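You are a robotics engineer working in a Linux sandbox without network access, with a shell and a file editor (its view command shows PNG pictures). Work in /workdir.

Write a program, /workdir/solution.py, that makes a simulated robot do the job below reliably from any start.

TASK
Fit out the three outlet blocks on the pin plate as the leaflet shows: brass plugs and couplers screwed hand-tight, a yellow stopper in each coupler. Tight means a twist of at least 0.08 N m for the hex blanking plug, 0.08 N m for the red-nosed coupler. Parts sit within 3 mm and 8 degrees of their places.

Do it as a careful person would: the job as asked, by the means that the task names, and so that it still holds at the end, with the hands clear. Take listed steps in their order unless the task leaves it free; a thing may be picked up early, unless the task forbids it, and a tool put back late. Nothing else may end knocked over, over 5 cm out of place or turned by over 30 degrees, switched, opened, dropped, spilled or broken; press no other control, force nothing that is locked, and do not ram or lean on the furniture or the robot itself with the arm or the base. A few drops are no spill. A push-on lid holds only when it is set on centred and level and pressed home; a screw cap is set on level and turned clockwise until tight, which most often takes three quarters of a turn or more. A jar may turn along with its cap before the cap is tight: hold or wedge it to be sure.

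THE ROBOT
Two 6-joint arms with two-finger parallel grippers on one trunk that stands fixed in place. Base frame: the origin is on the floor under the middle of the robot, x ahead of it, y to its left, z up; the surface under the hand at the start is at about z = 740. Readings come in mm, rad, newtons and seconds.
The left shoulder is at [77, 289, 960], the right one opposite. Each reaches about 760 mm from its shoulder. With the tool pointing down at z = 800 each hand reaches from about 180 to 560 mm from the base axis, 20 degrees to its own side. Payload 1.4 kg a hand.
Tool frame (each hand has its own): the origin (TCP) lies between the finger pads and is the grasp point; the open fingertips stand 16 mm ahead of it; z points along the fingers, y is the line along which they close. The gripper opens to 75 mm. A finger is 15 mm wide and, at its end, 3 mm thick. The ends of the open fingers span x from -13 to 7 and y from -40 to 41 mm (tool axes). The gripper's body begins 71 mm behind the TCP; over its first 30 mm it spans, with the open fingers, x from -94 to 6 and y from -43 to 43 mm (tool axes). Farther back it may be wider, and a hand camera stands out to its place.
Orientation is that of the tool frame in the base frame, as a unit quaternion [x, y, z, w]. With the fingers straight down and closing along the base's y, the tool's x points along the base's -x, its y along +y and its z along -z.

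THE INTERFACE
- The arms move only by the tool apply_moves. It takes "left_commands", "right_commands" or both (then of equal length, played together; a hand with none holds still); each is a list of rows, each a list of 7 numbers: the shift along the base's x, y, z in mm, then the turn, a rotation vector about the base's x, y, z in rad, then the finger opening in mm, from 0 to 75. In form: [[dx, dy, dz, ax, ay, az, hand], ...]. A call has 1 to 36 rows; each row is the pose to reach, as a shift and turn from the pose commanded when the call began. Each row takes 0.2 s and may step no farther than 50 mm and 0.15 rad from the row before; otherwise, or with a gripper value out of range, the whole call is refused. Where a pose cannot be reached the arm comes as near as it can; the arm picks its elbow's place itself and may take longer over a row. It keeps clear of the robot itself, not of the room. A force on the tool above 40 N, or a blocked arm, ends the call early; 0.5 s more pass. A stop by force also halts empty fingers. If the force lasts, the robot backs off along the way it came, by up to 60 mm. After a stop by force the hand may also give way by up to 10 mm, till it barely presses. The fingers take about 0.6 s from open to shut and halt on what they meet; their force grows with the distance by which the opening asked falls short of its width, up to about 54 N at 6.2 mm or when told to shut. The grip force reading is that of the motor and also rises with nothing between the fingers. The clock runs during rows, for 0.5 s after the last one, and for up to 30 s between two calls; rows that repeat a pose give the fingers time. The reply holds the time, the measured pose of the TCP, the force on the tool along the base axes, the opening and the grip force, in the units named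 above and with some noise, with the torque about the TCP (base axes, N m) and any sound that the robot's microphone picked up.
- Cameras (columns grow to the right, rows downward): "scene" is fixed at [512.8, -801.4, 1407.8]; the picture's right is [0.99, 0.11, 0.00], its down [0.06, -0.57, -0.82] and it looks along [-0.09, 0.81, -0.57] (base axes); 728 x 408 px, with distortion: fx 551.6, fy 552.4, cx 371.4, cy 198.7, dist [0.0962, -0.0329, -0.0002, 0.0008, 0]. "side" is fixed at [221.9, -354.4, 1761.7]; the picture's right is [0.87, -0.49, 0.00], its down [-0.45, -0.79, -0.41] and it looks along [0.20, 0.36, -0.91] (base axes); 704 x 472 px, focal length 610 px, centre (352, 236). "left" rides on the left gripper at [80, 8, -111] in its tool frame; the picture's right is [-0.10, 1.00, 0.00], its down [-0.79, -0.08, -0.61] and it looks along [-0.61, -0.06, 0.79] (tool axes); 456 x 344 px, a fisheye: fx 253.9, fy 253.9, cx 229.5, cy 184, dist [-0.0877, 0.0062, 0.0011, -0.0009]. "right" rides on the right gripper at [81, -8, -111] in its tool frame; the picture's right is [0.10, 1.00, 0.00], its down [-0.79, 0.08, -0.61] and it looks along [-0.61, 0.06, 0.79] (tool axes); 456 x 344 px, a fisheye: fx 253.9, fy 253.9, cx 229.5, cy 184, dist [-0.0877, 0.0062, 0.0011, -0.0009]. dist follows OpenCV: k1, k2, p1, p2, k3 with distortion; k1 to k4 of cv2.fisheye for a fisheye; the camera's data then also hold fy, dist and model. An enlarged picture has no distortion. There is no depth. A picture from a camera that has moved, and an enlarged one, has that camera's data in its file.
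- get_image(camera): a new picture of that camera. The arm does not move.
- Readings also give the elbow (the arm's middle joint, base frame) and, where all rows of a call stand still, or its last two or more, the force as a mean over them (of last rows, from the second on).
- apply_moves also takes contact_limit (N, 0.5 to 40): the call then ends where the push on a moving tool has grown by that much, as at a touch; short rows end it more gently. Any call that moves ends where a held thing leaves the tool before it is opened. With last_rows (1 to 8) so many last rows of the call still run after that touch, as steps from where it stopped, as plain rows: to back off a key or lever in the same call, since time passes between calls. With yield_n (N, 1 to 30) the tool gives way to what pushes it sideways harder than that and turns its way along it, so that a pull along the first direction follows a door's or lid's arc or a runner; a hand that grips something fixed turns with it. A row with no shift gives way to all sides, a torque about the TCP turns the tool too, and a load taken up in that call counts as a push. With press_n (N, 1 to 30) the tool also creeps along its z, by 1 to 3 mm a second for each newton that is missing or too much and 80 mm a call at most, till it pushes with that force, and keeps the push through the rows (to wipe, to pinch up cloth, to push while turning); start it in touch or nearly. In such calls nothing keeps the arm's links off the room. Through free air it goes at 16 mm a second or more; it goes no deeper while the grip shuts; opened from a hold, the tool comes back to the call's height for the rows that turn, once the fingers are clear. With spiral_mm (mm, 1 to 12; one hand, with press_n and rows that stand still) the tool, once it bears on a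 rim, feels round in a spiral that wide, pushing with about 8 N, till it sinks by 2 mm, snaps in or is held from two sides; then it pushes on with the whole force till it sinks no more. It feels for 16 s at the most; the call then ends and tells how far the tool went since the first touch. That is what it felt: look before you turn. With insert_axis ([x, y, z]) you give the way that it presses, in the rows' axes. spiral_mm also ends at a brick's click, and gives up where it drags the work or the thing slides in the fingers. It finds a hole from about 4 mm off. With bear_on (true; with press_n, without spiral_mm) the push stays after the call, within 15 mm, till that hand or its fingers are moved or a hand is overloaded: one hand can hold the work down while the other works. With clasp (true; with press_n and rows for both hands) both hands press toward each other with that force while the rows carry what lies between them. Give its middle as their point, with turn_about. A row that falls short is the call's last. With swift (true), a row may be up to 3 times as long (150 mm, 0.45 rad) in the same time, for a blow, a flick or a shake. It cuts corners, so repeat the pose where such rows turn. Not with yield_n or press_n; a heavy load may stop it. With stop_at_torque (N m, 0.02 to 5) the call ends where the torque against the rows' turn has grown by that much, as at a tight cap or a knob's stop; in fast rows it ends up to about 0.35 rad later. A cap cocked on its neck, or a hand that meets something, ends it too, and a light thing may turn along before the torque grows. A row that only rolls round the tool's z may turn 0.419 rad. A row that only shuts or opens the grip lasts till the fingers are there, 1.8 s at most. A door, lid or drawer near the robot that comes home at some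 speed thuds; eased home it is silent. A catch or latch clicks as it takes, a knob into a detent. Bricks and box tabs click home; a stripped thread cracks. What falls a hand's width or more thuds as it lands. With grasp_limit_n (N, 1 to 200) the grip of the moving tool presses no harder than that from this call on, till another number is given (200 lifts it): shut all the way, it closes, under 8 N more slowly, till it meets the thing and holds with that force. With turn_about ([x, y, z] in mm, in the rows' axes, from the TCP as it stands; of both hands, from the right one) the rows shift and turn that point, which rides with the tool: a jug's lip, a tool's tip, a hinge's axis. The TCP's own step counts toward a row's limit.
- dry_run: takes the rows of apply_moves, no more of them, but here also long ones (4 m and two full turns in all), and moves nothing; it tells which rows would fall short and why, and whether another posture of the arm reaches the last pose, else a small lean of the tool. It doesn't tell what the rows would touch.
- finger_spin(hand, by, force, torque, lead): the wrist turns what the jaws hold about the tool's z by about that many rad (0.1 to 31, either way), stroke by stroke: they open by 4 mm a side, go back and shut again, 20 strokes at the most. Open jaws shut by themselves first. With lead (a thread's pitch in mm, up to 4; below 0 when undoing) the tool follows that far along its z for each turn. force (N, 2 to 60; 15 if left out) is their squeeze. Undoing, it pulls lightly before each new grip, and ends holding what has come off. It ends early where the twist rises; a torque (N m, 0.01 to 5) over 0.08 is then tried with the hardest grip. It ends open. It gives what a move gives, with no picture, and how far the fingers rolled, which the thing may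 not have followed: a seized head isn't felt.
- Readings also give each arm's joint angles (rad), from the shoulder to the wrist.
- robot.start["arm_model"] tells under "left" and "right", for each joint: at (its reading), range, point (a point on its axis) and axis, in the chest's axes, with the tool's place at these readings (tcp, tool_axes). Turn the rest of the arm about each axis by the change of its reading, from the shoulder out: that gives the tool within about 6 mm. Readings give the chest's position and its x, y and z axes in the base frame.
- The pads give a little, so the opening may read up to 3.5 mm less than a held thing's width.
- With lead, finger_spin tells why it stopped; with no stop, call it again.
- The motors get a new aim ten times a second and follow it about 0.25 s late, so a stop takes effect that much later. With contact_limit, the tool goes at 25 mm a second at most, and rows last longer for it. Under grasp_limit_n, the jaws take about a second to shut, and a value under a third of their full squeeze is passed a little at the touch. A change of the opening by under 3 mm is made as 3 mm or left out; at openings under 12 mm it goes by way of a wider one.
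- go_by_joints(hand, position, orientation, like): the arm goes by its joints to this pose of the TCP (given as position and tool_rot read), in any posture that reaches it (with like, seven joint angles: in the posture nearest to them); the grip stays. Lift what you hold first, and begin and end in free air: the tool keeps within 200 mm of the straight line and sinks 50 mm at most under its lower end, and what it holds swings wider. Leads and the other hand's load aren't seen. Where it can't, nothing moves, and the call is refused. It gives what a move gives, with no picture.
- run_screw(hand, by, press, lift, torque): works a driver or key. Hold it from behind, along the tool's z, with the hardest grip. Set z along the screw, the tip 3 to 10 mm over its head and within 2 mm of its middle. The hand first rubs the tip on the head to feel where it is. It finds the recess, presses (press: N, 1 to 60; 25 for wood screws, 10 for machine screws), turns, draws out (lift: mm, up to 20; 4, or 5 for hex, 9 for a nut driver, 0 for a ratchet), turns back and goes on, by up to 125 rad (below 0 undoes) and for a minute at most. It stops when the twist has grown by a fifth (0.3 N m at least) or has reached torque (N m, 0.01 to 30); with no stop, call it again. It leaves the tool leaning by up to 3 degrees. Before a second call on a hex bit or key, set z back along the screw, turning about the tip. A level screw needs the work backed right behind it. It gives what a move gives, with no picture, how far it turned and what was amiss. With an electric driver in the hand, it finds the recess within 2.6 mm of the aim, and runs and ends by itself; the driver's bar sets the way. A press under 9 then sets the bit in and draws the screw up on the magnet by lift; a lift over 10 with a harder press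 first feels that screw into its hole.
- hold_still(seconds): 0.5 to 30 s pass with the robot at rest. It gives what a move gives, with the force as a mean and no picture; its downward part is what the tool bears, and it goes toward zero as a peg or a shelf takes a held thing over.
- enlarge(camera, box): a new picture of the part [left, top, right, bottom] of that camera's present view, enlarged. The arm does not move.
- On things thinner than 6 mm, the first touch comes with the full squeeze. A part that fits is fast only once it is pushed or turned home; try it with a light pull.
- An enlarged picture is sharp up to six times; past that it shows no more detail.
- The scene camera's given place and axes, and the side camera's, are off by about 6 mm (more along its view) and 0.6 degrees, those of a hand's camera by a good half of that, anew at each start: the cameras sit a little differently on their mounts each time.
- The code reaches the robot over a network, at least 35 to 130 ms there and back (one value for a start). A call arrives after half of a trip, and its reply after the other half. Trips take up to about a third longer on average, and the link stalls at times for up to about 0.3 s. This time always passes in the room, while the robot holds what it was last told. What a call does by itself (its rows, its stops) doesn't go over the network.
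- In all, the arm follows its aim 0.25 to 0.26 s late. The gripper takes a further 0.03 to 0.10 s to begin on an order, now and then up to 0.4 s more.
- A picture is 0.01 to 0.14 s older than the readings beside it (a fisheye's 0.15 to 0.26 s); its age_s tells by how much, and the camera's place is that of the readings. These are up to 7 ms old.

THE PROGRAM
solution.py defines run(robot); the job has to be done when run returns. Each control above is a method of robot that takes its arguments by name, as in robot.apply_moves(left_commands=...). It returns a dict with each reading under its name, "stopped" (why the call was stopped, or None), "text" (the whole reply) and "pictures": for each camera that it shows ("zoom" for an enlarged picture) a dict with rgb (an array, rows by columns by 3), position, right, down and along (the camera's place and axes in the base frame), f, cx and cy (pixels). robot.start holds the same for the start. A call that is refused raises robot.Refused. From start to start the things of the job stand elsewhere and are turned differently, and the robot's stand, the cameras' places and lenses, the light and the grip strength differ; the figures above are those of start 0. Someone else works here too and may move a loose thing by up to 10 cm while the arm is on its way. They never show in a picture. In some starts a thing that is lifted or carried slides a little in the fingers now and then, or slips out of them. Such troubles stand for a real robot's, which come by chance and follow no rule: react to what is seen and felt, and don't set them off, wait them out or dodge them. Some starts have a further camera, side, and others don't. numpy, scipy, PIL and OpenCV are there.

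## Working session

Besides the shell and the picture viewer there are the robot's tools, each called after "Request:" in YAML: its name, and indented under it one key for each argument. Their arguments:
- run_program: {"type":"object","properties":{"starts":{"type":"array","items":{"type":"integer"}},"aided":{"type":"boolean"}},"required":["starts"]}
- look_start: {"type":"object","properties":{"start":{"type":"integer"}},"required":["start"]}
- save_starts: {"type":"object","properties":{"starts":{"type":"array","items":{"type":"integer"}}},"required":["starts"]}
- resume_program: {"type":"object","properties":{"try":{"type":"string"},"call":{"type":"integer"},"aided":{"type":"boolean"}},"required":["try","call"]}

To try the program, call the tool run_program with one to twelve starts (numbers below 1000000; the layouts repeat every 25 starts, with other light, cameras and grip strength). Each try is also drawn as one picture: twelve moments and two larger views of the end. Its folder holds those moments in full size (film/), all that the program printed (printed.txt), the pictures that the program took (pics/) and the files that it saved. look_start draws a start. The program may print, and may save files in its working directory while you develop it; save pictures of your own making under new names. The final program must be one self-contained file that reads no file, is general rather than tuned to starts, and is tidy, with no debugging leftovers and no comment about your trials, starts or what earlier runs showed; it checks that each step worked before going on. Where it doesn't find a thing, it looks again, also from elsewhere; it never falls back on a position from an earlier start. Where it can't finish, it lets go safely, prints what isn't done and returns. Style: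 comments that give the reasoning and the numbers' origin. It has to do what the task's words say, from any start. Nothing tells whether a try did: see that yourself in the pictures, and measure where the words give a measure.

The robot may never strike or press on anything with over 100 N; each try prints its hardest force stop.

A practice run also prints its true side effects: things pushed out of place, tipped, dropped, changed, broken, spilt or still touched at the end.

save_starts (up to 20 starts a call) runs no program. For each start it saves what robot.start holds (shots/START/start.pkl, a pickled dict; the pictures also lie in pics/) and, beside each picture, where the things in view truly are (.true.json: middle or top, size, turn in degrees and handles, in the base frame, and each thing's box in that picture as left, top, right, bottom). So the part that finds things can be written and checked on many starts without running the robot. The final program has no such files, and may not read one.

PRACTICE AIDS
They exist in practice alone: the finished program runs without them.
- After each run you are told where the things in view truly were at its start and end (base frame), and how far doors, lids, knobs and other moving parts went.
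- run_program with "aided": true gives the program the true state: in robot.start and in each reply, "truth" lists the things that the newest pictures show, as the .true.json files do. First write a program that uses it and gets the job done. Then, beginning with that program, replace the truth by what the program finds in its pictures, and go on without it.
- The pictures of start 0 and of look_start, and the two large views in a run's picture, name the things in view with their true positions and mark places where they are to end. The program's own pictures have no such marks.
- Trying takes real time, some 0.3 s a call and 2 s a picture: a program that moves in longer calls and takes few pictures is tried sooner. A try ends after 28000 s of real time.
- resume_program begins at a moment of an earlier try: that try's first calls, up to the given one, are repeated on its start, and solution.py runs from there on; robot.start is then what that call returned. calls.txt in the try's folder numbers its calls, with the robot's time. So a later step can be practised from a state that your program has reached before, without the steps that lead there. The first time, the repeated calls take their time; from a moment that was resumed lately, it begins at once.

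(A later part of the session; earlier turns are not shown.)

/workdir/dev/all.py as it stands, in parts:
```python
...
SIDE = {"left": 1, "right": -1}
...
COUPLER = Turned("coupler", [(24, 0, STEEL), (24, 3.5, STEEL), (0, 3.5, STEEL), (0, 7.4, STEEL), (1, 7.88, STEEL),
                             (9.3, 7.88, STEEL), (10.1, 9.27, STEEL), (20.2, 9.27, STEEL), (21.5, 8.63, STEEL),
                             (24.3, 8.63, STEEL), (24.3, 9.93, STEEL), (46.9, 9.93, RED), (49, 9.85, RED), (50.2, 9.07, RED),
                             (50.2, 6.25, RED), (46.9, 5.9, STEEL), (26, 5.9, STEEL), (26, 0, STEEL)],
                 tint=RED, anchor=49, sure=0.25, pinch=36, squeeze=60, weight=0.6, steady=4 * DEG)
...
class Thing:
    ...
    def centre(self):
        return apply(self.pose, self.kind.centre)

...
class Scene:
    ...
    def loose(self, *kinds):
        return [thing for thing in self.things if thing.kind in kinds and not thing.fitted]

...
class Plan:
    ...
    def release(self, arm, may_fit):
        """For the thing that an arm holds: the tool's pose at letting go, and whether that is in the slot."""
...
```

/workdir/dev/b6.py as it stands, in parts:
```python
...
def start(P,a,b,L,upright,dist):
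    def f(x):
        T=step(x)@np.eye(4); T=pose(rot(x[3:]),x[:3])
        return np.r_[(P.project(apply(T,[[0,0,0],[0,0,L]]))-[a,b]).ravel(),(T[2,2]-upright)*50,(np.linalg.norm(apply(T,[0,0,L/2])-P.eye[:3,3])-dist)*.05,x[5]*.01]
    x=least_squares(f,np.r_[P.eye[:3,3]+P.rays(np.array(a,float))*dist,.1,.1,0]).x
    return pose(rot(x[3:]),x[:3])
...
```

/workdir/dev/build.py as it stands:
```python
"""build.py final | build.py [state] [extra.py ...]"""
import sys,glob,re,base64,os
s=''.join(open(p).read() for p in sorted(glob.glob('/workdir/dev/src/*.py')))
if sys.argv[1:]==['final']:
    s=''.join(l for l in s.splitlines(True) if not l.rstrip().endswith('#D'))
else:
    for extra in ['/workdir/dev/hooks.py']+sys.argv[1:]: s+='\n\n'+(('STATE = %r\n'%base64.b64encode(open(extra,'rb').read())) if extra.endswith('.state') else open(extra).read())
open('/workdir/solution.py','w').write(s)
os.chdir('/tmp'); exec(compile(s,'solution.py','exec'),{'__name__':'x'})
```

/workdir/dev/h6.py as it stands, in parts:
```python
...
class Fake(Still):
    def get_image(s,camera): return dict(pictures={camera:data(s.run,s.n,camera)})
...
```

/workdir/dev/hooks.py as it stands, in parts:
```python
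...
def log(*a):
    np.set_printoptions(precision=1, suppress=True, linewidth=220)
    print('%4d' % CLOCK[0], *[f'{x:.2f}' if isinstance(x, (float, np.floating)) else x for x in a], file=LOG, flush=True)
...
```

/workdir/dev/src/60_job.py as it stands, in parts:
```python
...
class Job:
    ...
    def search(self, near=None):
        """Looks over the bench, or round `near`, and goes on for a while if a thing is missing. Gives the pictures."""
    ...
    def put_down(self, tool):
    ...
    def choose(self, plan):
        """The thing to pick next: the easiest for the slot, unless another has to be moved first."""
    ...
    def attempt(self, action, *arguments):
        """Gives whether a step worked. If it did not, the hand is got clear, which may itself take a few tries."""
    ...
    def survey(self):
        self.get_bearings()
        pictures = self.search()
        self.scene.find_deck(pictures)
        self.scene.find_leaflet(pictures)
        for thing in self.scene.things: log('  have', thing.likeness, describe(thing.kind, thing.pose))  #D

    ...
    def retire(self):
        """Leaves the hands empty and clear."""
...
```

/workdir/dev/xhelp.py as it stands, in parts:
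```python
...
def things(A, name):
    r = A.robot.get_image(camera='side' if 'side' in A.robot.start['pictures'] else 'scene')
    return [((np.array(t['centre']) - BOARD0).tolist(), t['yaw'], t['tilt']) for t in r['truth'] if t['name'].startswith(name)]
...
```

```bash
cd /workdir; tail -32 runs/050_start1019/log.txt
```

```text
 214   have 0.28 coupler at [-180.7 -266.   752.1] tilt 89 dir -89 | true coupler off [ 2.3 -0.   3.1] yaw 2 tilt 89
 214   have 0.63 stopper at [ -40.8 -189.5  768.7] tilt 0 dir 16 | true stopper off [0.2 0.5 1.7] yaw 117 tilt 0
 214   have 0.46 coupler at [ 131.4 -163.4  761.2] tilt 89 dir 74 | true coupler off [0.4 0.6 0.2] yaw 165 tilt 89
 214   have 0.56 coupler at [ 125.9 -110.2  762. ] tilt 92 dir -152 | true coupler off [-0.1  0.8 -0. ] yaw -62 tilt 91
 214   have 0.69 stopper at [ -84.6 -284.4  762.9] tilt 3 dir 1 | true stopper off [0.4 0.6 1.9] yaw -90 tilt 0
 214   have 0.79 block at [-129.    14.1  765.3] tilt 1 dir -2 | true block off [-0.   0.1  0.3] yaw -2 tilt 0
 214   have 0.78 block at [ 72.9 200.6 763.9] tilt 0 dir 0 | true block off [-0.1  0.6 -1.1] yaw 0 tilt 0
 214   have 0.74 stopper at [-136.8  -76.8  761.6] tilt 2 dir -2 | true stopper off [-0.8 -0.8  0.6] yaw -149 tilt 0
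 214   have 0.76 block at [ 73.5 286.1 765.8] tilt 2 dir 1 | true block off [ 0.5 -0.9  0.8] yaw 0 tilt 0
 214   have 0.28 plug at [ 181.1 -227.9  751.4] tilt 1 dir 43 | true plug off [1.1 0.1 0.4] yaw -77 tilt 0
 214   have 0.29 plug at [ 105.3 -340.2  751.5] tilt 1 dir 27 | true plug off [ 0.3 -0.2  0.5] yaw 147 tilt 0
 214   have 0.37 plug at [175.5 -68.8 751.2] tilt 0 dir 52 | true plug off [ 0.5 -1.8  0.2] yaw 52 tilt 0
 214   pick right cost 19.50 coupler at [-180.7 -266.   752.1] tilt 89 dir -89 | true coupler off [ 2.3 -0.   3.1] yaw 2 tilt 89 yaw 1 lean -20 cant -1 pinch [ 0.   0.  25.1] axis [ 0. -1.  0.]
 214     travel left [0. 0. 0.] 0.00
 224       swept left q [-32.   1.  99.  80.  90. -32.] short [-0.3 -0.   0.  -0.4 -0.2 -0.3] t 224.30
 224     travel right [0. 0. 0.] 0.00
 228       swept right q [ 16.  21. 125.  58.  86.  14.] short [ 0.2 -0.1 -0.1 -0.3  0.2  0.1] t 228.00
 228       locate right True 253 0.97 surprise 2.16 moved [ 1.5 -0.1  0.9]
 228     again [np.float64(0.23), np.float64(0.24)] coupler at [-185.1 -265.7  751.6] tilt 89 dir -92 | true coupler off [-2.1  0.3  2.6] yaw 2 tilt 89 moved [-4.4  0.3 -0.5]
 228   pick right cost 27.01 coupler at [-185.1 -265.7  751.6] tilt 89 dir -92 | true coupler off [-2.1  0.3  2.6] yaw 2 tilt 89 yaw -2 lean -20 cant -1 pinch [ 0.   0.  25.1] axis [ 0. -1.  0.]
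 228 TROUBLE a coupler seems to leave no room for the fingers 
 228 CRASH Traceback (most recent call last):
  File "solution.py", line 2240, in run
    try: (resume(Spy(robot)) if 'STATE' in globals() else _run(robot))
          ~~~~~~^^^^^^^^^^^^
  File "solution.py", line 2257, in resume
    plan = functools.cache(job.plan); thing = job.choose(plan)
                                              ~~~~~~~~~~^^^^^^
  File "solution.py", line 2046, in choose
    thing = min(wanted, key=lambda thing: costs[thing] - 3 * thing.likeness)
ValueError: min() iterable argument is empty
```

```bash
cd /workdir; cat > dev/s10.py <<'EOF'
STATE = None
def resume(robot):
    robot.r.start.update(pictures={h: robot.r.get_image(camera=h)['pictures'][h] for h in SIDE})
    job = Job(robot); job.survey()
    job.slot = job.slots[6]
    for _ in range(5):
        if job.lost_at is not None:
            near, job.lost_at = job.lost_at, None
            job.search(near)
        for other in sorted(job.scene.loose(COUPLER), key=lambda t: t.centre[0])[1:]: job.scene.things.remove(other)
        for t in job.scene.things: t.may_stay = True
        plan = functools.cache(job.plan); thing = job.choose(plan)
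        P = plan(COUPLER); log('in_hand ends', [P.in_hand[a][-6:] for a in job.arms], 'to_go', np.sort(P.to_go)[::10])
        if job.attempt(job.pick, plan(thing.kind), thing):
            job.put_down(plan(thing.kind).release(job.arm, False)[0])
            if thing.kind is COUPLER: break
    job.retire(); log('END')
EOF
python3 dev/build.py dev/s10.py
```

```text
(no output)
```

Request:
resume_program:
  try: "047_start1019"
  call: 123
  aided: true

```text
start 1019: the program ran to its end; ended at 301 s after 116 calls; force stops 0; side effects: none; picture: runs/051_start1019/film.png
truly, at the start (base frame, mm): twin-port outlet block middle [418.0, 235.0, 765.0], turned 0.0 degrees; yellow dust stopper middle [211.0, -195.0, 761.0], turned 180.0 degrees; twin-port outlet block middle [418.0, 322.0, 765.0], turned 0.0 degrees; yellow dust stopper middle [209.0, -41.0, 761.0], turned -149.0 degrees; twin-port outlet block middle [216.0, 49.0, 765.0], turned -2.0 degrees; yellow dust stopper middle [260.0, -250.0, 761.0], turned -90.0 degrees; hex blanking plug middle [520.0, -32.0, 751.0], turned 52.0 degrees; red-nosed coupler middle [471.0, -76.0, 762.0], turned -62.0 degrees; hex blanking plug middle [525.0, -193.0, 751.0], turned -77.0 degrees; red-nosed coupler middle [476.0, -129.0, 761.0], turned 165.0 degrees; hex blanking plug middle [450.0, -305.0, 751.0], turned 147.0 degrees; red-nosed coupler middle [182.0, -261.0, 757.0], turned -53.0 degrees; pin plate middle [387.0, 35.0, 762.0], turned -90.0 degrees; outlet parts board middle [345.0, 35.0, 749.0], turned -90.0 degrees; outlet block leaflet middle [664.0, -9.0, 873.0], turned -94.0 degrees
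truly, at the end (base frame, mm): twin-port outlet block middle [418.0, 235.0, 765.0], turned 0.0 degrees; yellow dust stopper middle [304.0, -155.0, 767.0], turned 117.0 degrees; twin-port outlet block middle [418.0, 322.0, 765.0], turned 0.0 degrees; yellow dust stopper middle [209.0, -41.0, 761.0], turned -149.0 degrees; twin-port outlet block middle [216.0, 49.0, 765.0], turned -2.0 degrees; yellow dust stopper middle [387.0, -209.0, 767.0], turned -154.0 degrees; hex blanking plug middle [520.0, -32.0, 751.0], turned 52.0 degrees; red-nosed coupler middle [471.0, -76.0, 762.0], turned -62.0 degrees; hex blanking plug middle [525.0, -193.0, 751.0], turned -77.0 degrees; red-nosed coupler middle [476.0, -129.0, 761.0], turned 165.0 degrees; hex blanking plug middle [450.0, -305.0, 751.0], turned 147.0 degrees; red-nosed coupler middle [304.0, -237.0, 767.0], turned 1.0 degrees
```

```bash
cd /workdir; awk '$1>=214' runs/051_start1019/log.txt | grep -v -e have -e swept -e travel | cut -c1-230 | tail -60
```

```text
 217   view left [  -0.   149.9 1012.8] gain 13.05 unseen 33
 217       locate left True 244 0.72 surprise 1.55 moved [ 0.3 -0.3 -0.2]
 217     scan 0.35 plug at [175.4 -68.7 751.4] tilt 0 dir -7 | true plug off [ 0.4 -1.7  0.4] yaw 52 tilt 0
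 217     scan 0.28 stopper at [ -3.4 -25.3 760.1] tilt 90 dir -180 | true block off [125.6 -39.3  -4.9] yaw -2 tilt 0
 217   search over, missing []
 217   deck 138 0.80 moved 11.51 base [-344.6  -27.4    0. ] yaw 0.04
 217   leaflet 31.69 [226. -40. 740.] -4.50
 217   neighbours of coupler at [-183.9 -266.5  749. ] tilt 89 dir -90 | true coupler off [-0.9 -0.5  0. ] yaw 2 tilt 89 22.34
 217 in_hand ends [array([7.4, 7.4, 7.4, 7.4, 7.4, 7.4]), array([7.5, 7.5, 7.5, 7.4, 7.4, 7.4])] to_go [0.9 2.6 4.1 4.3 4.6 4.9 5.9 6.7 6.7 6.7 6.7 6.7 6.7 6.7 6.8]
 217   pick right cost 0.22 stopper at [ -85.3 -285.4  761.6] tilt 0 dir -1 | true stopper off [-0.3 -0.4  0.6] yaw -90 tilt 0 yaw 89 lean 10 cant 0 pinch [ 0.  -0.  16.5] axis [-0.2  0.  -1. ]
 234       locate right True 268 0.86 surprise 2.11 moved [ 0.1 -1.8  0.4]
 234     again [np.float64(0.75), np.float64(0.76)] stopper at [ -85.3 -285.5  762.1] tilt 0 dir -8 | true stopper off [-0.3 -0.5  1.1] yaw -90 tilt 0 moved [ 0.  -0.1  0.6]
 234   take cost 0.20 yaw 82 lean 10 cant 0 pinch [ 0.  -0.  16.5] axis [-0.2  0.  -1. ]
 237       locate right True 206 0.83 surprise 1.14 moved [ 0.7  0.6 -0.2]
 237     again [np.float64(0.74)] stopper at [ -85.3 -285.3  761.9] tilt 0 dir -5 | true stopper off [-0.3 -0.3  0.9] yaw -90 tilt 0 moved [-0.1  0.2 -0.3]
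 240     at grasp [-0.3 -2.  -0. ]
 242     shut [-0.4 -1.1 -1.8] w 16.90
 246     gauge [0.56, 0.52, 0.35] shift [ 0.  -0.2  0. ] turn [-0. -0.  0.] pinch [ 0.2  0.  14.7] w 16.90 stopper at [ -86.9 -284.4  831.8] tilt 0 dir 172 | true stopper off [0.1 0.6 0.8] yaw -87 tilt 0
 246   release cost 2.67 fit 0.18
 251       locate right True 432 0.89 surprise 1.67 moved [-1.1  1.1 -0.2]
 251     gauge [0.5, 0.45, 0.37] shift [-0. -0.  0.] turn [ 0. -0. -0.] pinch [ 0.2  0.  14.7] w 16.90 stopper at [  38.7 -243.6  835.8] tilt 1 dir 105 | true stopper off [-0.3  0.4  0.8] yaw -153 tilt 1
 251   put stopper at [  42.  -244.   767.5] tilt 0 dir 105 | true stopper off [  3.    0.  -67.5] yaw -153 tilt 1 yaw 15 lean 10 cant -0
 254       locate right True 359 0.94 surprise 1.39 moved [-0.1  1.1 -0.1]
 257     down [-0.3  0.6  0.2] [-0.  -0.1  0. ]
 265       locate right True 423 0.89 surprise 1.05 moved [-0.8 -0.  -0.3]
 265     again [np.float64(0.77), np.float64(0.77)] stopper at [  41.8 -244.2  768.1] tilt 0 dir 1 | true stopper off [-0.2 -0.2  1.1] yaw -154 tilt 0 moved [ 0.  -1.3  0.6]
 265 in_hand ends [array([7.4, 7.4, 7.4, 7.4, 7.4, 7.4]), array([7.7, 7.7, 7.7, 7.4, 7.4, 7.4])] to_go [0.9 4.  4.1 4.6 5.5 6.7 6.7 6.7 6.7 6.7 6.7 6.8]
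 265   pick right cost 12.29 coupler at [-183.9 -266.5  749. ] tilt 89 dir -90 | true stopper off [-142.9  -76.5  -18. ] yaw 117 tilt 0 yaw -0 lean -25 cant -1 pinch [ 0.   0.  25.1] axis [ 0. -1.  0.]
 271       locate right True 220 0.99 surprise 3.05 moved [ 1.8  0.6 -0.3]
 271     again [np.float64(0.32), np.float64(0.33)] coupler at [-184.4 -266.   750.7] tilt 90 dir -89 | true coupler off [-1.4 -0.   1.7] yaw 2 tilt 89 moved [-0.4  0.5  1.7]
 271   take cost 17.85 yaw 1 lean -25 cant -0 pinch [ 0.   0.  25.1] axis [ 0. -1.  0.]
 274       locate right True 76 0.87 surprise 1.31 moved [ 0.1 -0.   0.6]
 276     at grasp [-2.4  0.8 -0.5]
 278     shut [-2.9  0.4 -1. ] w 49.70
 281     gauge [0.2, -0.03, -0.11] shift [0.6 0.  0.4] turn [ 0. -0.  0.] pinch [ 2.3  0.7 25.1] w 49.70 coupler at [-140.2 -264.6  818.2] tilt 89 dir -89 | true coupler off [-1.2 -0.6  1.2] yaw 2 tilt 89
 281   release cost 7.49 fit inf
 284       locate right True 419 0.97 surprise 1.86 moved [ 1.1  0.9 -1. ]
 284     gauge [0.26, 0.2, 0.13] shift [ 0.  0. -0.] turn [-0.  0.  0.] pinch [ 2.2  0.8 25.1] w 49.70 coupler at [ -39.1 -270.5  836.8] tilt 90 dir -90 | true coupler off [ 0.9  0.5 -0.2] yaw 1 tilt 89
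 284   put coupler at [ -42.  -272.   767.9] tilt 90 dir -90 | true coupler off [ -2.   -1.  -69.1] yaw 1 tilt 89 yaw 0 lean -10 cant 0
 286       locate right True 325 0.97 surprise 1.05 moved [ 0.5  0.4 -0.3]
 290     down [-0.7  0.3 -0.4] [ 0.  0. -0.]
 297       locate right True 431 0.98 surprise 1.65 moved [ 1.   0.4 -0.8]
 297     again [np.float64(0.46), np.float64(0.5)] coupler at [ -40.3 -271.5  766.7] tilt 90 dir -89 | true coupler off [ 0.7  0.5 -0.3] yaw 1 tilt 89 moved [ 2.8 -0.2 -1.2]
 301 END
```

```bash
cd /workdir; python3 dev/build.py final; cp solution.py dev/final_052.py; cp -r dev/src dev/src_052; python3 /tmp/u.py 2>&1 | tail; wc solution.py; grep -n -e '#D' -e 'log(' -e 'keep(' solution.py
```

```text
attrs never read set()
undefined call {'refusal'}
undefined attempt {'trouble'}
  2117  14450 112883 solution.py
183:    return np.log(np.asarray(rgb, np.float32) + 8)
```

Request:
run_program:
  starts: [1038,1044,1048,1024,1025,1026,1027,1028,1029,1030,1031,1032]

```text
start 1038: the program ran to its end; ended at 1759 s after 892 calls; force stops 0; side effects: none; picture: runs/052_start1038/film.png
truly, at the start (base frame, mm): twin-port outlet block middle [468.0, 285.0, 765.0], turned 0.0 degrees; yellow dust stopper middle [267.0, -139.0, 761.0], turned 140.0 degrees; twin-port outlet block middle [468.0, 372.0, 765.0], turned 0.0 degrees; yellow dust stopper middle [339.0, -26.0, 761.0], turned -134.0 degrees; twin-port outlet block middle [261.0, 388.0, 765.0], turned 36.0 degrees; yellow dust stopper middle [310.0, -200.0, 761.0], turned -90.0 degrees; hex blanking plug middle [575.0, -158.0, 751.0], turned 162.0 degrees; red-nosed coupler middle [572.0, -68.0, 749.0], turned -123.0 degrees; hex blanking plug middle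 [541.0, 60.0, 763.0], turned 171.0 degrees; red-nosed coupler middle [533.0, -156.0, 762.0], turned 169.0 degrees; hex blanking plug middle [208.0, -233.0, 751.0], turned 122.0 degrees; red-nosed coupler middle [477.0, -279.0, 749.0], turned 88.0 degrees; outlet parts board middle [395.0, 85.0, 749.0], turned -90.0 degrees; pin plate middle [437.0, 85.0, 762.0], turned -90.0 degrees
truly, at the end (base frame, mm): twin-port outlet block middle [433.0, 85.0, 776.0], turned -1.0 degrees; yellow dust stopper middle [465.0, 170.0, 833.0], turned 166.0 degrees; twin-port outlet block middle [434.0, 170.0, 776.0], turned -1.0 degrees; yellow dust stopper middle [465.0, 85.0, 833.0], turned -29.0 degrees; twin-port outlet block middle [433.0, 0.0, 776.0], turned -1.0 degrees; yellow dust stopper middle [465.0, -1.0, 833.0], turned -139.0 degrees; hex blanking plug middle [425.0, 85.0, 792.0], turned -111.0 degrees; red-nosed coupler middle [465.0, 170.0, 807.0], turned -157.0 degrees; hex blanking plug middle [425.0, 170.0, 792.0], turned -136.0 degrees; red-nosed coupler middle [464.0, -1.0, 807.0], turned 177.0 degrees; hex blanking plug middle [424.0, 0.0, 792.0], turned -16.0 degrees; red-nosed coupler middle [465.0, 85.0, 807.0], turned 95.0 degrees

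start 1044: the program ran to its end; ended at 1714 s after 934 calls; force stops 0; side effects: none; picture: runs/052_start1044/film.png
truly, at the start (base frame, mm): twin-port outlet block middle [418.0, 235.0, 765.0], turned 0.0 degrees; yellow dust stopper middle [211.0, -195.0, 761.0], turned 180.0 degrees; twin-port outlet block middle [418.0, 322.0, 765.0], turned 0.0 degrees; yellow dust stopper middle [209.0, -41.0, 761.0], turned -149.0 degrees; twin-port outlet block middle [216.0, 49.0, 765.0], turned -2.0 degrees; yellow dust stopper middle [260.0, -250.0, 761.0], turned -90.0 degrees; hex blanking plug middle [520.0, -32.0, 751.0], turned 53.0 degrees; red-nosed coupler middle [471.0, -76.0, 762.0], turned -62.0 degrees; hex blanking plug middle [525.0, -193.0, 751.0], turned -77.0 degrees; red-nosed coupler middle [476.0, -129.0, 761.0], turned 165.0 degrees; hex blanking plug middle [450.0, -305.0, 751.0], turned 147.0 degrees; red-nosed coupler middle [182.0, -261.0, 757.0], turned -53.0 degrees; outlet parts board middle [345.0, 35.0, 749.0], turned -90.0 degrees; pin plate middle [387.0, 35.0, 762.0], turned -90.0 degrees; outlet block leaflet middle [664.0, -9.0, 873.0], turned -94.0 degrees
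truly, at the end (base frame, mm): twin-port outlet block middle [382.0, 35.0, 776.0], turned 0.0 degrees; yellow dust stopper middle [414.0, -51.0, 833.0], turned 97.0 degrees; twin-port outlet block middle [383.0, 120.0, 776.0], turned -1.0 degrees; yellow dust stopper middle [414.0, 120.0, 833.0], turned 92.0 degrees; twin-port outlet block middle [383.0, -50.0, 776.0], turned -1.0 degrees; yellow dust stopper middle [414.0, 34.0, 833.0], turned -135.0 degrees; hex blanking plug middle [375.0, 121.0, 792.0], turned 103.0 degrees; red-nosed coupler middle [414.0, -50.0, 807.0], turned 166.0 degrees; hex blanking plug middle [374.0, -49.0, 792.0], turned 14.0 degrees; red-nosed coupler middle [414.0, 35.0, 807.0], turned 118.0 degrees; hex blanking plug middle [374.0, 35.0, 792.0], turned -165.0 degrees; red-nosed coupler middle [415.0, 120.0, 807.0], turned -164.0 degrees
With the block of the left outlet: the arm stopped: stopped in row 6 (right hand): the held thing left the tool; the commanded pose is now the measured one.
With the coupler of the right outlet: the arm stopped: stopped in row 11 (right hand): the held thing left the tool; the commanded pose is now the measured one.

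start 1048: the program ran to its end; ended at 1702 s after 913 calls; force stops 0; side effects: none; picture: runs/052_start1048/film.png
truly, at the start (base frame, mm): twin-port outlet block middle [468.0, 285.0, 765.0], turned 0.0 degrees; yellow dust stopper middle [229.0, -73.0, 749.0], turned 54.0 degrees; twin-port outlet block middle [468.0, 372.0, 765.0], turned 0.0 degrees; yellow dust stopper middle [275.0, 19.0, 761.0], turned 90.0 degrees; twin-port outlet block middle [303.0, 227.0, 765.0], turned -80.0 degrees; yellow dust stopper middle [310.0, -200.0, 761.0], turned -90.0 degrees; hex blanking plug middle [533.0, -177.0, 763.0], turned 61.0 degrees; red-nosed coupler middle [563.0, 65.0, 755.0], turned 56.0 degrees; hex blanking plug middle [561.0, -121.0, 751.0], turned -98.0 degrees; red-nosed coupler middle [539.0, -46.0, 761.0], turned 146.0 degrees; hex blanking plug middle [395.0, -200.0, 763.0], turned -90.0 degrees; red-nosed coupler middle [526.0, 119.0, 761.0], turned 56.0 degrees; pin plate middle [437.0, 85.0, 762.0], turned -90.0 degrees; outlet parts board middle [395.0, 85.0, 749.0], turned -90.0 degrees; outlet block leaflet middle [715.0, 58.0, 873.0], turned -91.0 degrees
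truly, at the end (base frame, mm): twin-port outlet block middle [433.0, 86.0, 776.0], turned 0.0 degrees; yellow dust stopper middle [465.0, 86.0, 833.0], turned 115.0 degrees; twin-port outlet block middle [433.0, 0.0, 776.0], turned -1.0 degrees; yellow dust stopper middle [465.0, 169.0, 833.0], turned 139.0 degrees; twin-port outlet block middle [433.0, 170.0, 776.0], turned -1.0 degrees; yellow dust stopper middle [465.0, -1.0, 833.0], turned -163.0 degrees; hex blanking plug middle [425.0, 86.0, 792.0], turned 134.0 degrees; red-nosed coupler middle [465.0, 0.0, 807.0], turned 47.0 degrees; hex blanking plug middle [425.0, 0.0, 792.0], turned 13.0 degrees; red-nosed coupler middle [465.0, 86.0, 807.0], turned 146.0 degrees; hex blanking plug middle [425.0, 171.0, 792.0], turned -1.0 degrees; red-nosed coupler middle [465.0, 170.0, 807.0], turned 109.0 degrees

start 1024: the program ran to its end; ended at 3311 s after 2186 calls; force stops 0; side effects: ob coupler2 on the floor; picture: runs/052_start1024/film.png
truly, at the start (base frame, mm): twin-port outlet block middle [418.0, 185.0, 765.0], turned 0.0 degrees; yellow dust stopper middle [284.0, -139.0, 761.0], turned 178.0 degrees; twin-port outlet block middle [418.0, 272.0, 765.0], turned 0.0 degrees; yellow dust stopper middle [288.0, -87.0, 761.0], turned -158.0 degrees; twin-port outlet block middle [218.0, 165.0, 765.0], turned 163.0 degrees; yellow dust stopper middle [260.0, -300.0, 761.0], turned -90.0 degrees; hex blanking plug middle [491.0, -137.0, 763.0], turned -13.0 degrees; red-nosed coupler middle [430.0, -190.0, 777.0], turned -90.0 degrees; hex blanking plug middle [492.0, -246.0, 763.0], turned -86.0 degrees; red-nosed coupler middle [534.0, -51.0, 749.0], turned 138.0 degrees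; hex blanking plug middle [345.0, -300.0, 763.0], turned -90.0 degrees; red-nosed coupler middle [180.0, -253.0, 749.0], turned 1.0 degrees; outlet parts board middle [345.0, -15.0, 749.0], turned -90.0 degrees; pin plate middle [387.0, -15.0, 762.0], turned -90.0 degrees; outlet block leaflet middle [676.0, -18.0, 873.0], turned -94.0 degrees
truly, at the end (base frame, mm): twin-port outlet block middle [383.0, -15.0, 776.0], turned -1.0 degrees; yellow dust stopper middle [415.0, -15.0, 833.0], turned 89.0 degrees; twin-port outlet block middle [383.0, 70.0, 776.0], turned -1.0 degrees; yellow dust stopper middle [415.0, 70.0, 833.0], turned -28.0 degrees; twin-port outlet block middle [385.0, -100.0, 776.0], turned 0.0 degrees; yellow dust stopper middle [260.0, -300.0, 761.0], turned -90.0 degrees; hex blanking plug middle [376.0, -100.0, 792.0], turned 76.0 degrees; red-nosed coupler middle [415.0, 70.0, 807.0], turned -53.0 degrees; hex blanking plug middle [375.0, 70.0, 792.0], turned 89.0 degrees; red-nosed coupler middle [415.0, -15.0, 807.0], turned 40.0 degrees; hex blanking plug middle [375.0, -15.0, 792.0], turned 14.0 degrees; red-nosed coupler middle [286.0, -617.0, 9.0], turned -108.0 degrees
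With the coupler of the right outlet: the arm stopped: stopped in row 6 (right hand): the held thing left the tool; the commanded pose is now the measured one.
With the coupler of the right outlet: the arm stopped: out of reach.
With the coupler of the right outlet: the arm stopped: out of reach.
With the coupler of the right outlet: the arm stopped: out of reach.
With the coupler of the right outlet: no coupler is to be found.
With the coupler of the right outlet: no coupler is to be found.
With the coupler of the right outlet: no coupler is to be found.
With the coupler of the right outlet: no coupler is to be found.
With the coupler of the right outlet: no coupler is to be found.
With the coupler of the right outlet: no coupler is to be found.
With the coupler of the right outlet: no coupler is to be found.
With the coupler of the right outlet: no coupler is to be found.
With the coupler of the right outlet: no coupler is to be found.
With the coupler of the right outlet: no coupler is to be found.
With the coupler of the right outlet: no coupler is to be found.
Not done: the coupler of the right outlet.
Not done: the stopper of the right outlet.

start 1025: the program ran to its end; ended at 1884 s after 1000 calls; force stops 0; side effects: none; picture: runs/052_start1025/film.png
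truly, at the start (base frame, mm): twin-port outlet block middle [468.0, 235.0, 765.0], turned 0.0 degrees; yellow dust stopper middle [225.0, -190.0, 749.0], turned -95.0 degrees; twin-port outlet block middle [468.0, 322.0, 765.0], turned 0.0 degrees; yellow dust stopper middle [310.0, -195.0, 761.0], turned -90.0 degrees; twin-port outlet block middle [267.0, 216.0, 765.0], turned 33.0 degrees; yellow dust stopper middle [310.0, -250.0, 761.0], turned -90.0 degrees; hex blanking plug middle [544.0, -7.0, 763.0], turned 80.0 degrees; red-nosed coupler middle [551.0, -169.0, 760.0], turned 86.0 degrees; hex blanking plug middle [532.0, -111.0, 763.0], turned 153.0 degrees; red-nosed coupler middle [480.0, -195.0, 777.0], turned -90.0 degrees; hex blanking plug middle [395.0, -250.0, 763.0], turned -90.0 degrees; red-nosed coupler middle [527.0, -251.0, 762.0], turned -11.0 degrees; outlet parts board middle [395.0, 35.0, 749.0], turned -90.0 degrees; pin plate middle [437.0, 35.0, 762.0], turned -90.0 degrees; outlet block leaflet middle [730.0, 13.0, 873.0], turned -83.0 degrees
truly, at the end (base frame, mm): twin-port outlet block middle [432.0, 36.0, 776.0], turned 0.0 degrees; yellow dust stopper middle [464.0, -50.0, 833.0], turned -105.0 degrees; twin-port outlet block middle [433.0, 120.0, 776.0], turned -1.0 degrees; yellow dust stopper middle [464.0, 120.0, 833.0], turned -126.0 degrees; twin-port outlet block middle [433.0, -50.0, 776.0], turned -1.0 degrees; yellow dust stopper middle [464.0, 35.0, 833.0], turned 107.0 degrees; hex blanking plug middle [425.0, 120.0, 792.0], turned 44.0 degrees; red-nosed coupler middle [464.0, 35.0, 807.0], turned 50.0 degrees; hex blanking plug middle [424.0, -50.0, 792.0], turned -121.0 degrees; red-nosed coupler middle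 [465.0, 120.0, 807.0], turned 112.0 degrees; hex blanking plug middle [424.0, 36.0, 792.0], turned 14.0 degrees; red-nosed coupler middle [464.0, -50.0, 807.0], turned -163.0 degrees

start 1026: the program ran to its end; ended at 1727 s after 886 calls; force stops 0; side effects: none; picture: runs/052_start1026/film.png
truly, at the start (base frame, mm): twin-port outlet block middle [468.0, 335.0, 765.0], turned 0.0 degrees; yellow dust stopper middle [291.0, 54.0, 761.0], turned 41.0 degrees; twin-port outlet block middle [468.0, 422.0, 765.0], turned 0.0 degrees; yellow dust stopper middle [310.0, -95.0, 761.0], turned -90.0 degrees; twin-port outlet block middle [276.0, 186.0, 765.0], turned 60.0 degrees; yellow dust stopper middle [310.0, -150.0, 761.0], turned -90.0 degrees; hex blanking plug middle [578.0, -32.0, 751.0], turned 86.0 degrees; red-nosed coupler middle [543.0, 25.0, 762.0], turned 35.0 degrees; hex blanking plug middle [395.0, -95.0, 763.0], turned -90.0 degrees; red-nosed coupler middle [530.0, -142.0, 761.0], turned 157.0 degrees; hex blanking plug middle [270.0, -133.0, 763.0], turned -83.0 degrees; red-nosed coupler middle [481.0, -211.0, 756.0], turned 166.0 degrees; outlet parts board middle [395.0, 135.0, 749.0], turned -90.0 degrees; pin plate middle [437.0, 135.0, 762.0], turned -90.0 degrees
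truly, at the end (base frame, mm): twin-port outlet block middle [433.0, 220.0, 776.0], turned -1.0 degrees; yellow dust stopper middle [465.0, 220.0, 833.0], turned 167.0 degrees; twin-port outlet block middle [433.0, 135.0, 776.0], turned -1.0 degrees; yellow dust stopper middle [464.0, 135.0, 833.0], turned -46.0 degrees; twin-port outlet block middle [433.0, 51.0, 776.0], turned 0.0 degrees; yellow dust stopper middle [464.0, 51.0, 833.0], turned -63.0 degrees; hex blanking plug middle [425.0, 51.0, 792.0], turned 130.0 degrees; red-nosed coupler middle [465.0, 51.0, 807.0], turned -104.0 degrees; hex blanking plug middle [425.0, 221.0, 792.0], turned -2.0 degrees; red-nosed coupler middle [465.0, 135.0, 807.0], turned -158.0 degrees; hex blanking plug middle [425.0, 136.0, 792.0], turned -77.0 degrees; red-nosed coupler middle [465.0, 220.0, 807.0], turned -53.0 degrees; pin plate middle [437.0, 135.0, 762.0], turned -90.0 degrees; outlet parts board middle [395.0, 135.0, 749.0], turned -90.0 degrees

start 1027: the program ran to its end; ended at 1759 s after 943 calls; force stops 0; side effects: none; picture: runs/052_start1027/film.png
truly, at the start (base frame, mm): twin-port outlet block middle [468.0, 285.0, 765.0], turned 0.0 degrees; yellow dust stopper middle [320.0, 20.0, 761.0], turned 159.0 degrees; twin-port outlet block middle [468.0, 372.0, 765.0], turned 0.0 degrees; yellow dust stopper middle [300.0, -58.0, 761.0], turned -165.0 degrees; twin-port outlet block middle [261.0, 141.0, 765.0], turned -166.0 degrees; yellow dust stopper middle [310.0, -200.0, 761.0], turned -90.0 degrees; hex blanking plug middle [565.0, -2.0, 749.0], turned -172.0 degrees; red-nosed coupler middle [480.0, -146.0, 777.0], turned 73.0 degrees; hex blanking plug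 middle [525.0, -58.0, 763.0], turned 106.0 degrees; red-nosed coupler middle [578.0, 79.0, 750.0], turned 79.0 degrees; hex blanking plug middle [274.0, 51.0, 763.0], turned -149.0 degrees; red-nosed coupler middle [514.0, -237.0, 761.0], turned -80.0 degrees; outlet parts board middle [395.0, 85.0, 749.0], turned -90.0 degrees; pin plate middle [437.0, 85.0, 762.0], turned -90.0 degrees
truly, at the end (base frame, mm): twin-port outlet block middle [433.0, 170.0, 776.0], turned -1.0 degrees; yellow dust stopper middle [464.0, 170.0, 833.0], turned -137.0 degrees; twin-port outlet block middle [433.0, 85.0, 776.0], turned -1.0 degrees; yellow dust stopper middle [465.0, 85.0, 833.0], turned -112.0 degrees; twin-port outlet block middle [433.0, 0.0, 776.0], turned -1.0 degrees; yellow dust stopper middle [464.0, -1.0, 833.0], turned -154.0 degrees; hex blanking plug middle [424.0, 0.0, 792.0], turned -106.0 degrees; red-nosed coupler middle [465.0, 170.0, 807.0], turned 131.0 degrees; hex blanking plug middle [424.0, 86.0, 792.0], turned 134.0 degrees; red-nosed coupler middle [464.0, 0.0, 807.0], turned -125.0 degrees; hex blanking plug middle [425.0, 171.0, 792.0], turned -76.0 degrees; red-nosed coupler middle [464.0, 85.0, 807.0], turned -100.0 degrees

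start 1028: the program ran to its end; ended at 1830 s after 963 calls; force stops 0; side effects: none; picture: runs/052_start1028/film.png
truly, at the start (base frame, mm): twin-port outlet block middle [468.0, 135.0, 765.0], turned 0.0 degrees; yellow dust stopper middle [228.0, -297.0, 749.0], turned 27.0 degrees; twin-port outlet block middle [468.0, 222.0, 765.0], turned 0.0 degrees; yellow dust stopper middle [255.0, -239.0, 761.0], turned -118.0 degrees; twin-port outlet block middle [289.0, 244.0, 765.0], turned -146.0 degrees; yellow dust stopper middle [310.0, -350.0, 761.0], turned -90.0 degrees; hex blanking plug middle [543.0, -127.0, 763.0], turned -178.0 degrees; red-nosed coupler middle [531.0, -197.0, 762.0], turned -28.0 degrees; hex blanking plug middle [396.0, -239.0, 763.0], turned 113.0 degrees; red-nosed coupler middle [573.0, -268.0, 749.0], turned -128.0 degrees; hex blanking plug middle [395.0, -350.0, 763.0], turned -90.0 degrees; red-nosed coupler middle [233.0, -351.0, 757.0], turned -131.0 degrees; outlet parts board middle [395.0, -65.0, 749.0], turned -90.0 degrees; pin plate middle [437.0, -65.0, 762.0], turned -90.0 degrees; outlet block leaflet middle [719.0, -126.0, 873.0], turned -91.0 degrees
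truly, at the end (base frame, mm): twin-port outlet block middle [433.0, 20.0, 776.0], turned -1.0 degrees; yellow dust stopper middle [465.0, -151.0, 833.0], turned -38.0 degrees; twin-port outlet block middle [433.0, -65.0, 776.0], turned -1.0 degrees; yellow dust stopper middle [465.0, 20.0, 833.0], turned -91.0 degrees; twin-port outlet block middle [433.0, -150.0, 776.0], turned -1.0 degrees; yellow dust stopper middle [465.0, -66.0, 833.0], turned 24.0 degrees; hex blanking plug middle [425.0, -150.0, 792.0], turned -106.0 degrees; red-nosed coupler middle [465.0, -65.0, 807.0], turned -121.0 degrees; hex blanking plug middle [425.0, 21.0, 792.0], turned 133.0 degrees; red-nosed coupler middle [465.0, -150.0, 807.0], turned -107.0 degrees; hex blanking plug middle [425.0, -65.0, 792.0], turned 74.0 degrees; red-nosed coupler middle [465.0, 20.0, 807.0], turned 69.0 degrees
With the block of the middle outlet: a block is no longer where it was.

start 1029: the program ran to its end; ended at 1911 s after 1013 calls; force stops 0; side effects: none; picture: runs/052_start1029/film.png
truly, at the start (base frame, mm): twin-port outlet block middle [518.0, 135.0, 765.0], turned 0.0 degrees; yellow dust stopper middle [285.0, -249.0, 749.0], turned -79.0 degrees; twin-port outlet block middle [518.0, 222.0, 765.0], turned 0.0 degrees; yellow dust stopper middle [348.0, -165.0, 761.0], turned 139.0 degrees; twin-port outlet block middle [353.0, 126.0, 765.0], turned -94.0 degrees; yellow dust stopper middle [360.0, -350.0, 761.0], turned -90.0 degrees; hex blanking plug middle [570.0, -104.0, 763.0], turned 28.0 degrees; red-nosed coupler middle [583.0, -325.0, 762.0], turned 162.0 degrees; hex blanking plug middle [445.0, -295.0, 763.0], turned -90.0 degrees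; red-nosed coupler middle [608.0, -192.0, 757.0], turned 107.0 degrees; hex blanking plug middle [518.0, -386.0, 763.0], turned 27.0 degrees; red-nosed coupler middle [607.0, -388.0, 758.0], turned 110.0 degrees; outlet parts board middle [445.0, -65.0, 749.0], turned -90.0 degrees; pin plate middle [487.0, -65.0, 762.0], turned -90.0 degrees
truly, at the end (base frame, mm): twin-port outlet block middle [483.0, -150.0, 776.0], turned -1.0 degrees; yellow dust stopper middle [514.0, -150.0, 833.0], turned 51.0 degrees; twin-port outlet block middle [483.0, -65.0, 776.0], turned -1.0 degrees; yellow dust stopper middle [514.0, 20.0, 833.0], turned 166.0 degrees; twin-port outlet block middle [483.0, 20.0, 776.0], turned 0.0 degrees; yellow dust stopper middle [514.0, -66.0, 833.0], turned -78.0 degrees; hex blanking plug middle [475.0, -150.0, 792.0], turned 120.0 degrees; red-nosed coupler middle [515.0, -66.0, 807.0], turned 108.0 degrees; hex blanking plug middle [475.0, -65.0, 792.0], turned 59.0 degrees; red-nosed coupler middle [515.0, -150.0, 807.0], turned 168.0 degrees; hex blanking plug middle [474.0, 21.0, 792.0], turned -180.0 degrees; red-nosed coupler middle [514.0, 20.0, 807.0], turned -81.0 degrees

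start 1030: the program ran to its end; ended at 1898 s after 1016 calls; force stops 0; side effects: none; picture: runs/052_start1030/film.png
truly, at the start (base frame, mm): twin-port outlet block middle [518.0, 335.0, 765.0], turned 0.0 degrees; yellow dust stopper middle [355.0, -2.0, 761.0], turned -103.0 degrees; twin-port outlet block middle [518.0, 422.0, 765.0], turned 0.0 degrees; yellow dust stopper middle [404.0, 76.0, 761.0], turned 108.0 degrees; twin-port outlet block middle [315.0, 278.0, 765.0], turned 21.0 degrees; yellow dust stopper middle [360.0, -150.0, 761.0], turned -90.0 degrees; hex blanking plug middle [445.0, -40.0, 763.0], turned -90.0 degrees; red-nosed coupler middle [593.0, 28.0, 762.0], turned 25.0 degrees; hex blanking plug middle [627.0, 69.0, 751.0], turned 33.0 degrees; red-nosed coupler middle [618.0, -102.0, 750.0], turned -151.0 degrees; hex blanking plug middle [626.0, -171.0, 749.0], turned -97.0 degrees; red-nosed coupler middle [311.0, -105.0, 762.0], turned 23.0 degrees; outlet parts board middle [445.0, 135.0, 749.0], turned -90.0 degrees; pin plate middle [487.0, 135.0, 762.0], turned -90.0 degrees
truly, at the end (base frame, mm): twin-port outlet block middle [483.0, 219.0, 776.0], turned 0.0 degrees; yellow dust stopper middle [514.0, 219.0, 833.0], turned -47.0 degrees; twin-port outlet block middle [483.0, 50.0, 776.0], turned -1.0 degrees; yellow dust stopper middle [514.0, 50.0, 833.0], turned 102.0 degrees; twin-port outlet block middle [483.0, 135.0, 776.0], turned 0.0 degrees; yellow dust stopper middle [514.0, 136.0, 833.0], turned -81.0 degrees; hex blanking plug middle [474.0, 219.0, 792.0], turned 14.0 degrees; red-nosed coupler middle [514.0, 219.0, 807.0], turned 171.0 degrees; hex blanking plug middle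 [475.0, 135.0, 792.0], turned 136.0 degrees; red-nosed coupler middle [515.0, 50.0, 807.0], turned 174.0 degrees; hex blanking plug middle [475.0, 50.0, 792.0], turned -60.0 degrees; red-nosed coupler middle [515.0, 135.0, 807.0], turned -113.0 degrees
With the block of the left outlet: the arm stopped: stopped in row 8 (left hand): the held thing left the tool; the commanded pose is now the measured one.
With the plug of the middle outlet: a plug is no longer where it was.
With the plug of the right outlet: a plug is no longer where it was.
With the coupler of the left outlet: the arm stopped: stopped in row 6 (left hand): the held thing left the tool; the commanded pose is now the measured one.

start 1031: the program ran to its end; ended at 1798 s after 958 calls; force stops 0; side effects: none; picture: runs/052_start1031/film.png
truly, at the start (base frame, mm): twin-port outlet block middle [518.0, 285.0, 765.0], turned 0.0 degrees; yellow dust stopper middle [343.0, -34.0, 761.0], turned 98.0 degrees; twin-port outlet block middle [518.0, 372.0, 765.0], turned 0.0 degrees; yellow dust stopper middle [384.0, -7.0, 761.0], turned -170.0 degrees; twin-port outlet block middle [392.0, 353.0, 765.0], turned 15.0 degrees; yellow dust stopper middle [360.0, -200.0, 761.0], turned -90.0 degrees; hex blanking plug middle [570.0, -5.0, 763.0], turned 92.0 degrees; red-nosed coupler middle [591.0, -97.0, 762.0], turned 60.0 degrees; hex blanking plug middle [609.0, -20.0, 751.0], turned 80.0 degrees; red-nosed coupler middle [582.0, 47.0, 762.0], turned -155.0 degrees; hex blanking plug middle [265.0, 48.0, 749.0], turned -84.0 degrees; red-nosed coupler middle [553.0, -241.0, 762.0], turned 89.0 degrees; pin plate middle [487.0, 85.0, 762.0], turned -90.0 degrees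; outlet parts board middle [445.0, 85.0, 749.0], turned -90.0 degrees
truly, at the end (base frame, mm): twin-port outlet block middle [487.0, -1.0, 776.0], turned 1.0 degrees; yellow dust stopper middle [515.0, 170.0, 833.0], turned -150.0 degrees; twin-port outlet block middle [485.0, 85.0, 776.0], turned 1.0 degrees; yellow dust stopper middle [516.0, 85.0, 833.0], turned 169.0 degrees; twin-port outlet block middle [483.0, 169.0, 776.0], turned 1.0 degrees; yellow dust stopper middle [518.0, -1.0, 833.0], turned -13.0 degrees; hex blanking plug middle [475.0, 169.0, 792.0], turned 121.0 degrees; red-nosed coupler middle [517.0, 85.0, 807.0], turned -89.0 degrees; hex blanking plug middle [477.0, 85.0, 792.0], turned -179.0 degrees; red-nosed coupler middle [515.0, 169.0, 807.0], turned -63.0 degrees; hex blanking plug middle [478.0, -2.0, 792.0], turned 60.0 degrees; red-nosed coupler middle [518.0, -1.0, 807.0], turned 108.0 degrees

start 1032: the program ran to its end; ended at 1816 s after 911 calls; force stops 0; side effects: none; picture: runs/052_start1032/film.png
truly, at the start (base frame, mm): twin-port outlet block middle [468.0, 185.0, 765.0], turned 0.0 degrees; yellow dust stopper middle [264.0, -204.0, 761.0], turned 162.0 degrees; twin-port outlet block middle [468.0, 272.0, 765.0], turned 0.0 degrees; yellow dust stopper middle [265.0, -135.0, 761.0], turned -1.0 degrees; twin-port outlet block middle [303.0, 281.0, 765.0], turned 86.0 degrees; yellow dust stopper middle [310.0, -300.0, 761.0], turned -90.0 degrees; hex blanking plug middle [587.0, -196.0, 751.0], turned 108.0 degrees; red-nosed coupler middle [575.0, -26.0, 750.0], turned 114.0 degrees; hex blanking plug middle [539.0, -240.0, 763.0], turned -138.0 degrees; red-nosed coupler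 middle [551.0, -138.0, 760.0], turned 94.0 degrees; hex blanking plug middle [543.0, -311.0, 763.0], turned -150.0 degrees; red-nosed coupler middle [480.0, -300.0, 777.0], turned -90.0 degrees; outlet parts board middle [395.0, -15.0, 749.0], turned -90.0 degrees; pin plate middle [437.0, -15.0, 762.0], turned -90.0 degrees
truly, at the end (base frame, mm): twin-port outlet block middle [433.0, 71.0, 776.0], turned -1.0 degrees; yellow dust stopper middle [465.0, -15.0, 833.0], turned 91.0 degrees; twin-port outlet block middle [433.0, -15.0, 776.0], turned -1.0 degrees; yellow dust stopper middle [464.0, 70.0, 833.0], turned 58.0 degrees; twin-port outlet block middle [433.0, -99.0, 776.0], turned 0.0 degrees; yellow dust stopper middle [464.0, -100.0, 833.0], turned 179.0 degrees; hex blanking plug middle [425.0, -99.0, 792.0], turned -30.0 degrees; red-nosed coupler middle [465.0, -100.0, 807.0], turned -155.0 degrees; hex blanking plug middle [425.0, 71.0, 792.0], turned 14.0 degrees; red-nosed coupler middle [465.0, -15.0, 807.0], turned -89.0 degrees; hex blanking plug middle [425.0, -14.0, 792.0], turned -45.0 degrees; red-nosed coupler middle [465.0, 70.0, 807.0], turned -113.0 degrees
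```

```bash
cd /workdir; cat dev/sheet.py; grep -n -i -e 'left the tool' -e 'reach' -e thud runs/052_start1024/calls.txt | cut -c1-250 | head -20; head -c 600 runs/052_start1024/calls.txt; ls runs/052_start1024 runs/052_start1024/film; grep -n -e SEAT -e PIN dev/src/30_bench.py dev/src/35_shapes.py
```

```text
"""sheet.py run t0 t1 [zoom|wide|all] [step]"""
import sys,glob,os,cv2,numpy as np
run,a,b=sys.argv[1],float(sys.argv[2]),float(sys.argv[3]); pat=sys.argv[4] if len(sys.argv)>4 else 'zoom'; step=int(sys.argv[5]) if len(sys.argv)>5 else 1
calls=[(int(l.split()[0]),float(l.split()[1])) for l in open(run+'/calls.txt') if l.split()[3] in('enlarge','get_image')]
fs=sorted((int(os.path.basename(f).split('_')[0]),f) for f in glob.glob(run+'/pics/*.png'))
fs=[x for x in fs if x[0]>0]
print(len(fs),len(calls))
S=[(n,f,c,t) for (n,f),(c,t) in zip(fs,calls) if a<=t<=b and (pat=='all' or ('zoom' in f)==(pat=='zoom'))][::step]
print(len(S)); S=S[:35]; N=7 if len(S)>20 else 5 if len(S)>12 else 4; W=1540//N
ims=[]
for n,f,c,t in S:
    im=cv2.imread(f); h,w=im.shape[:2]; s=W/max(h,w); im=cv2.resize(im,None,fx=s,fy=s,interpolation=cv2.INTER_AREA)
    o=np.zeros((W,W,3),np.uint8); o[:im.shape[0],:im.shape[1]]=im[:W,:W]
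    cv2.putText(o,'p%d c%d %ds'%(n,c,t),(2,12),0,0.45,(255,255,0),1); ims.append(o)
while len(ims)%N: ims.append(np.zeros((W,W,3),np.uint8))
cv2.imwrite('/tmp/sheet.png',np.vstack([np.hstack(ims[i:i+N]) for i in range(0,len(ims),N)]))
1 4.0 s apply_moves
2 6.7 s apply_moves
3 6.8 s enlarge
4 9.3 s apply_moves
5 9.4 s enlarge
6 11.3 s apply_moves
7 11.4 s enlarge
8 11.9 s get_image
9 15.9 s apply_moves
10 19.2 s apply_moves
11 19.5 s enlarge
12 21.9 s apply_moves
13 22.1 s enlarge
14 23.9 s apply_moves
15 24.0 s enlarge
16 24.6 s get_image
17 28.3 s apply_moves
18 28.4 s get_image
19 28.7 s enlarge
20 29.5 s enlarge
21 30.3 s enlarge
22 30.9 s enlarge
23 31.8 s enlarge
24 32.4 s enlarge
25 33.2 s enlarge
26 34.0 s enlarge
27 35.1 s enlarge
28 35.8 s enlarge
29 36.4 s enlarge
30 37.0 s enlarge
31 40.8 s apply_moves
32 40.9 s runs/052_start1024:
calls.txt
film
film.png
pics
printed.txt
solution.py

runs/052_start1024/film:
00_0s.png
01_71s.png
02_137s.png
03_285s.png
04_563s.png
05_876s.png
06_1079s.png
07_1478s.png
08_2015s.png
09_2618s.png
10_2907s.png
11_3311s.png
dev/src/30_bench.py:14:SEATS = [pose(p=(49.9, y, PLATE_TOP - 0.5)) for y in (-85, 0, 85)]  # where the blocks go: between the two pins of a pair
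```

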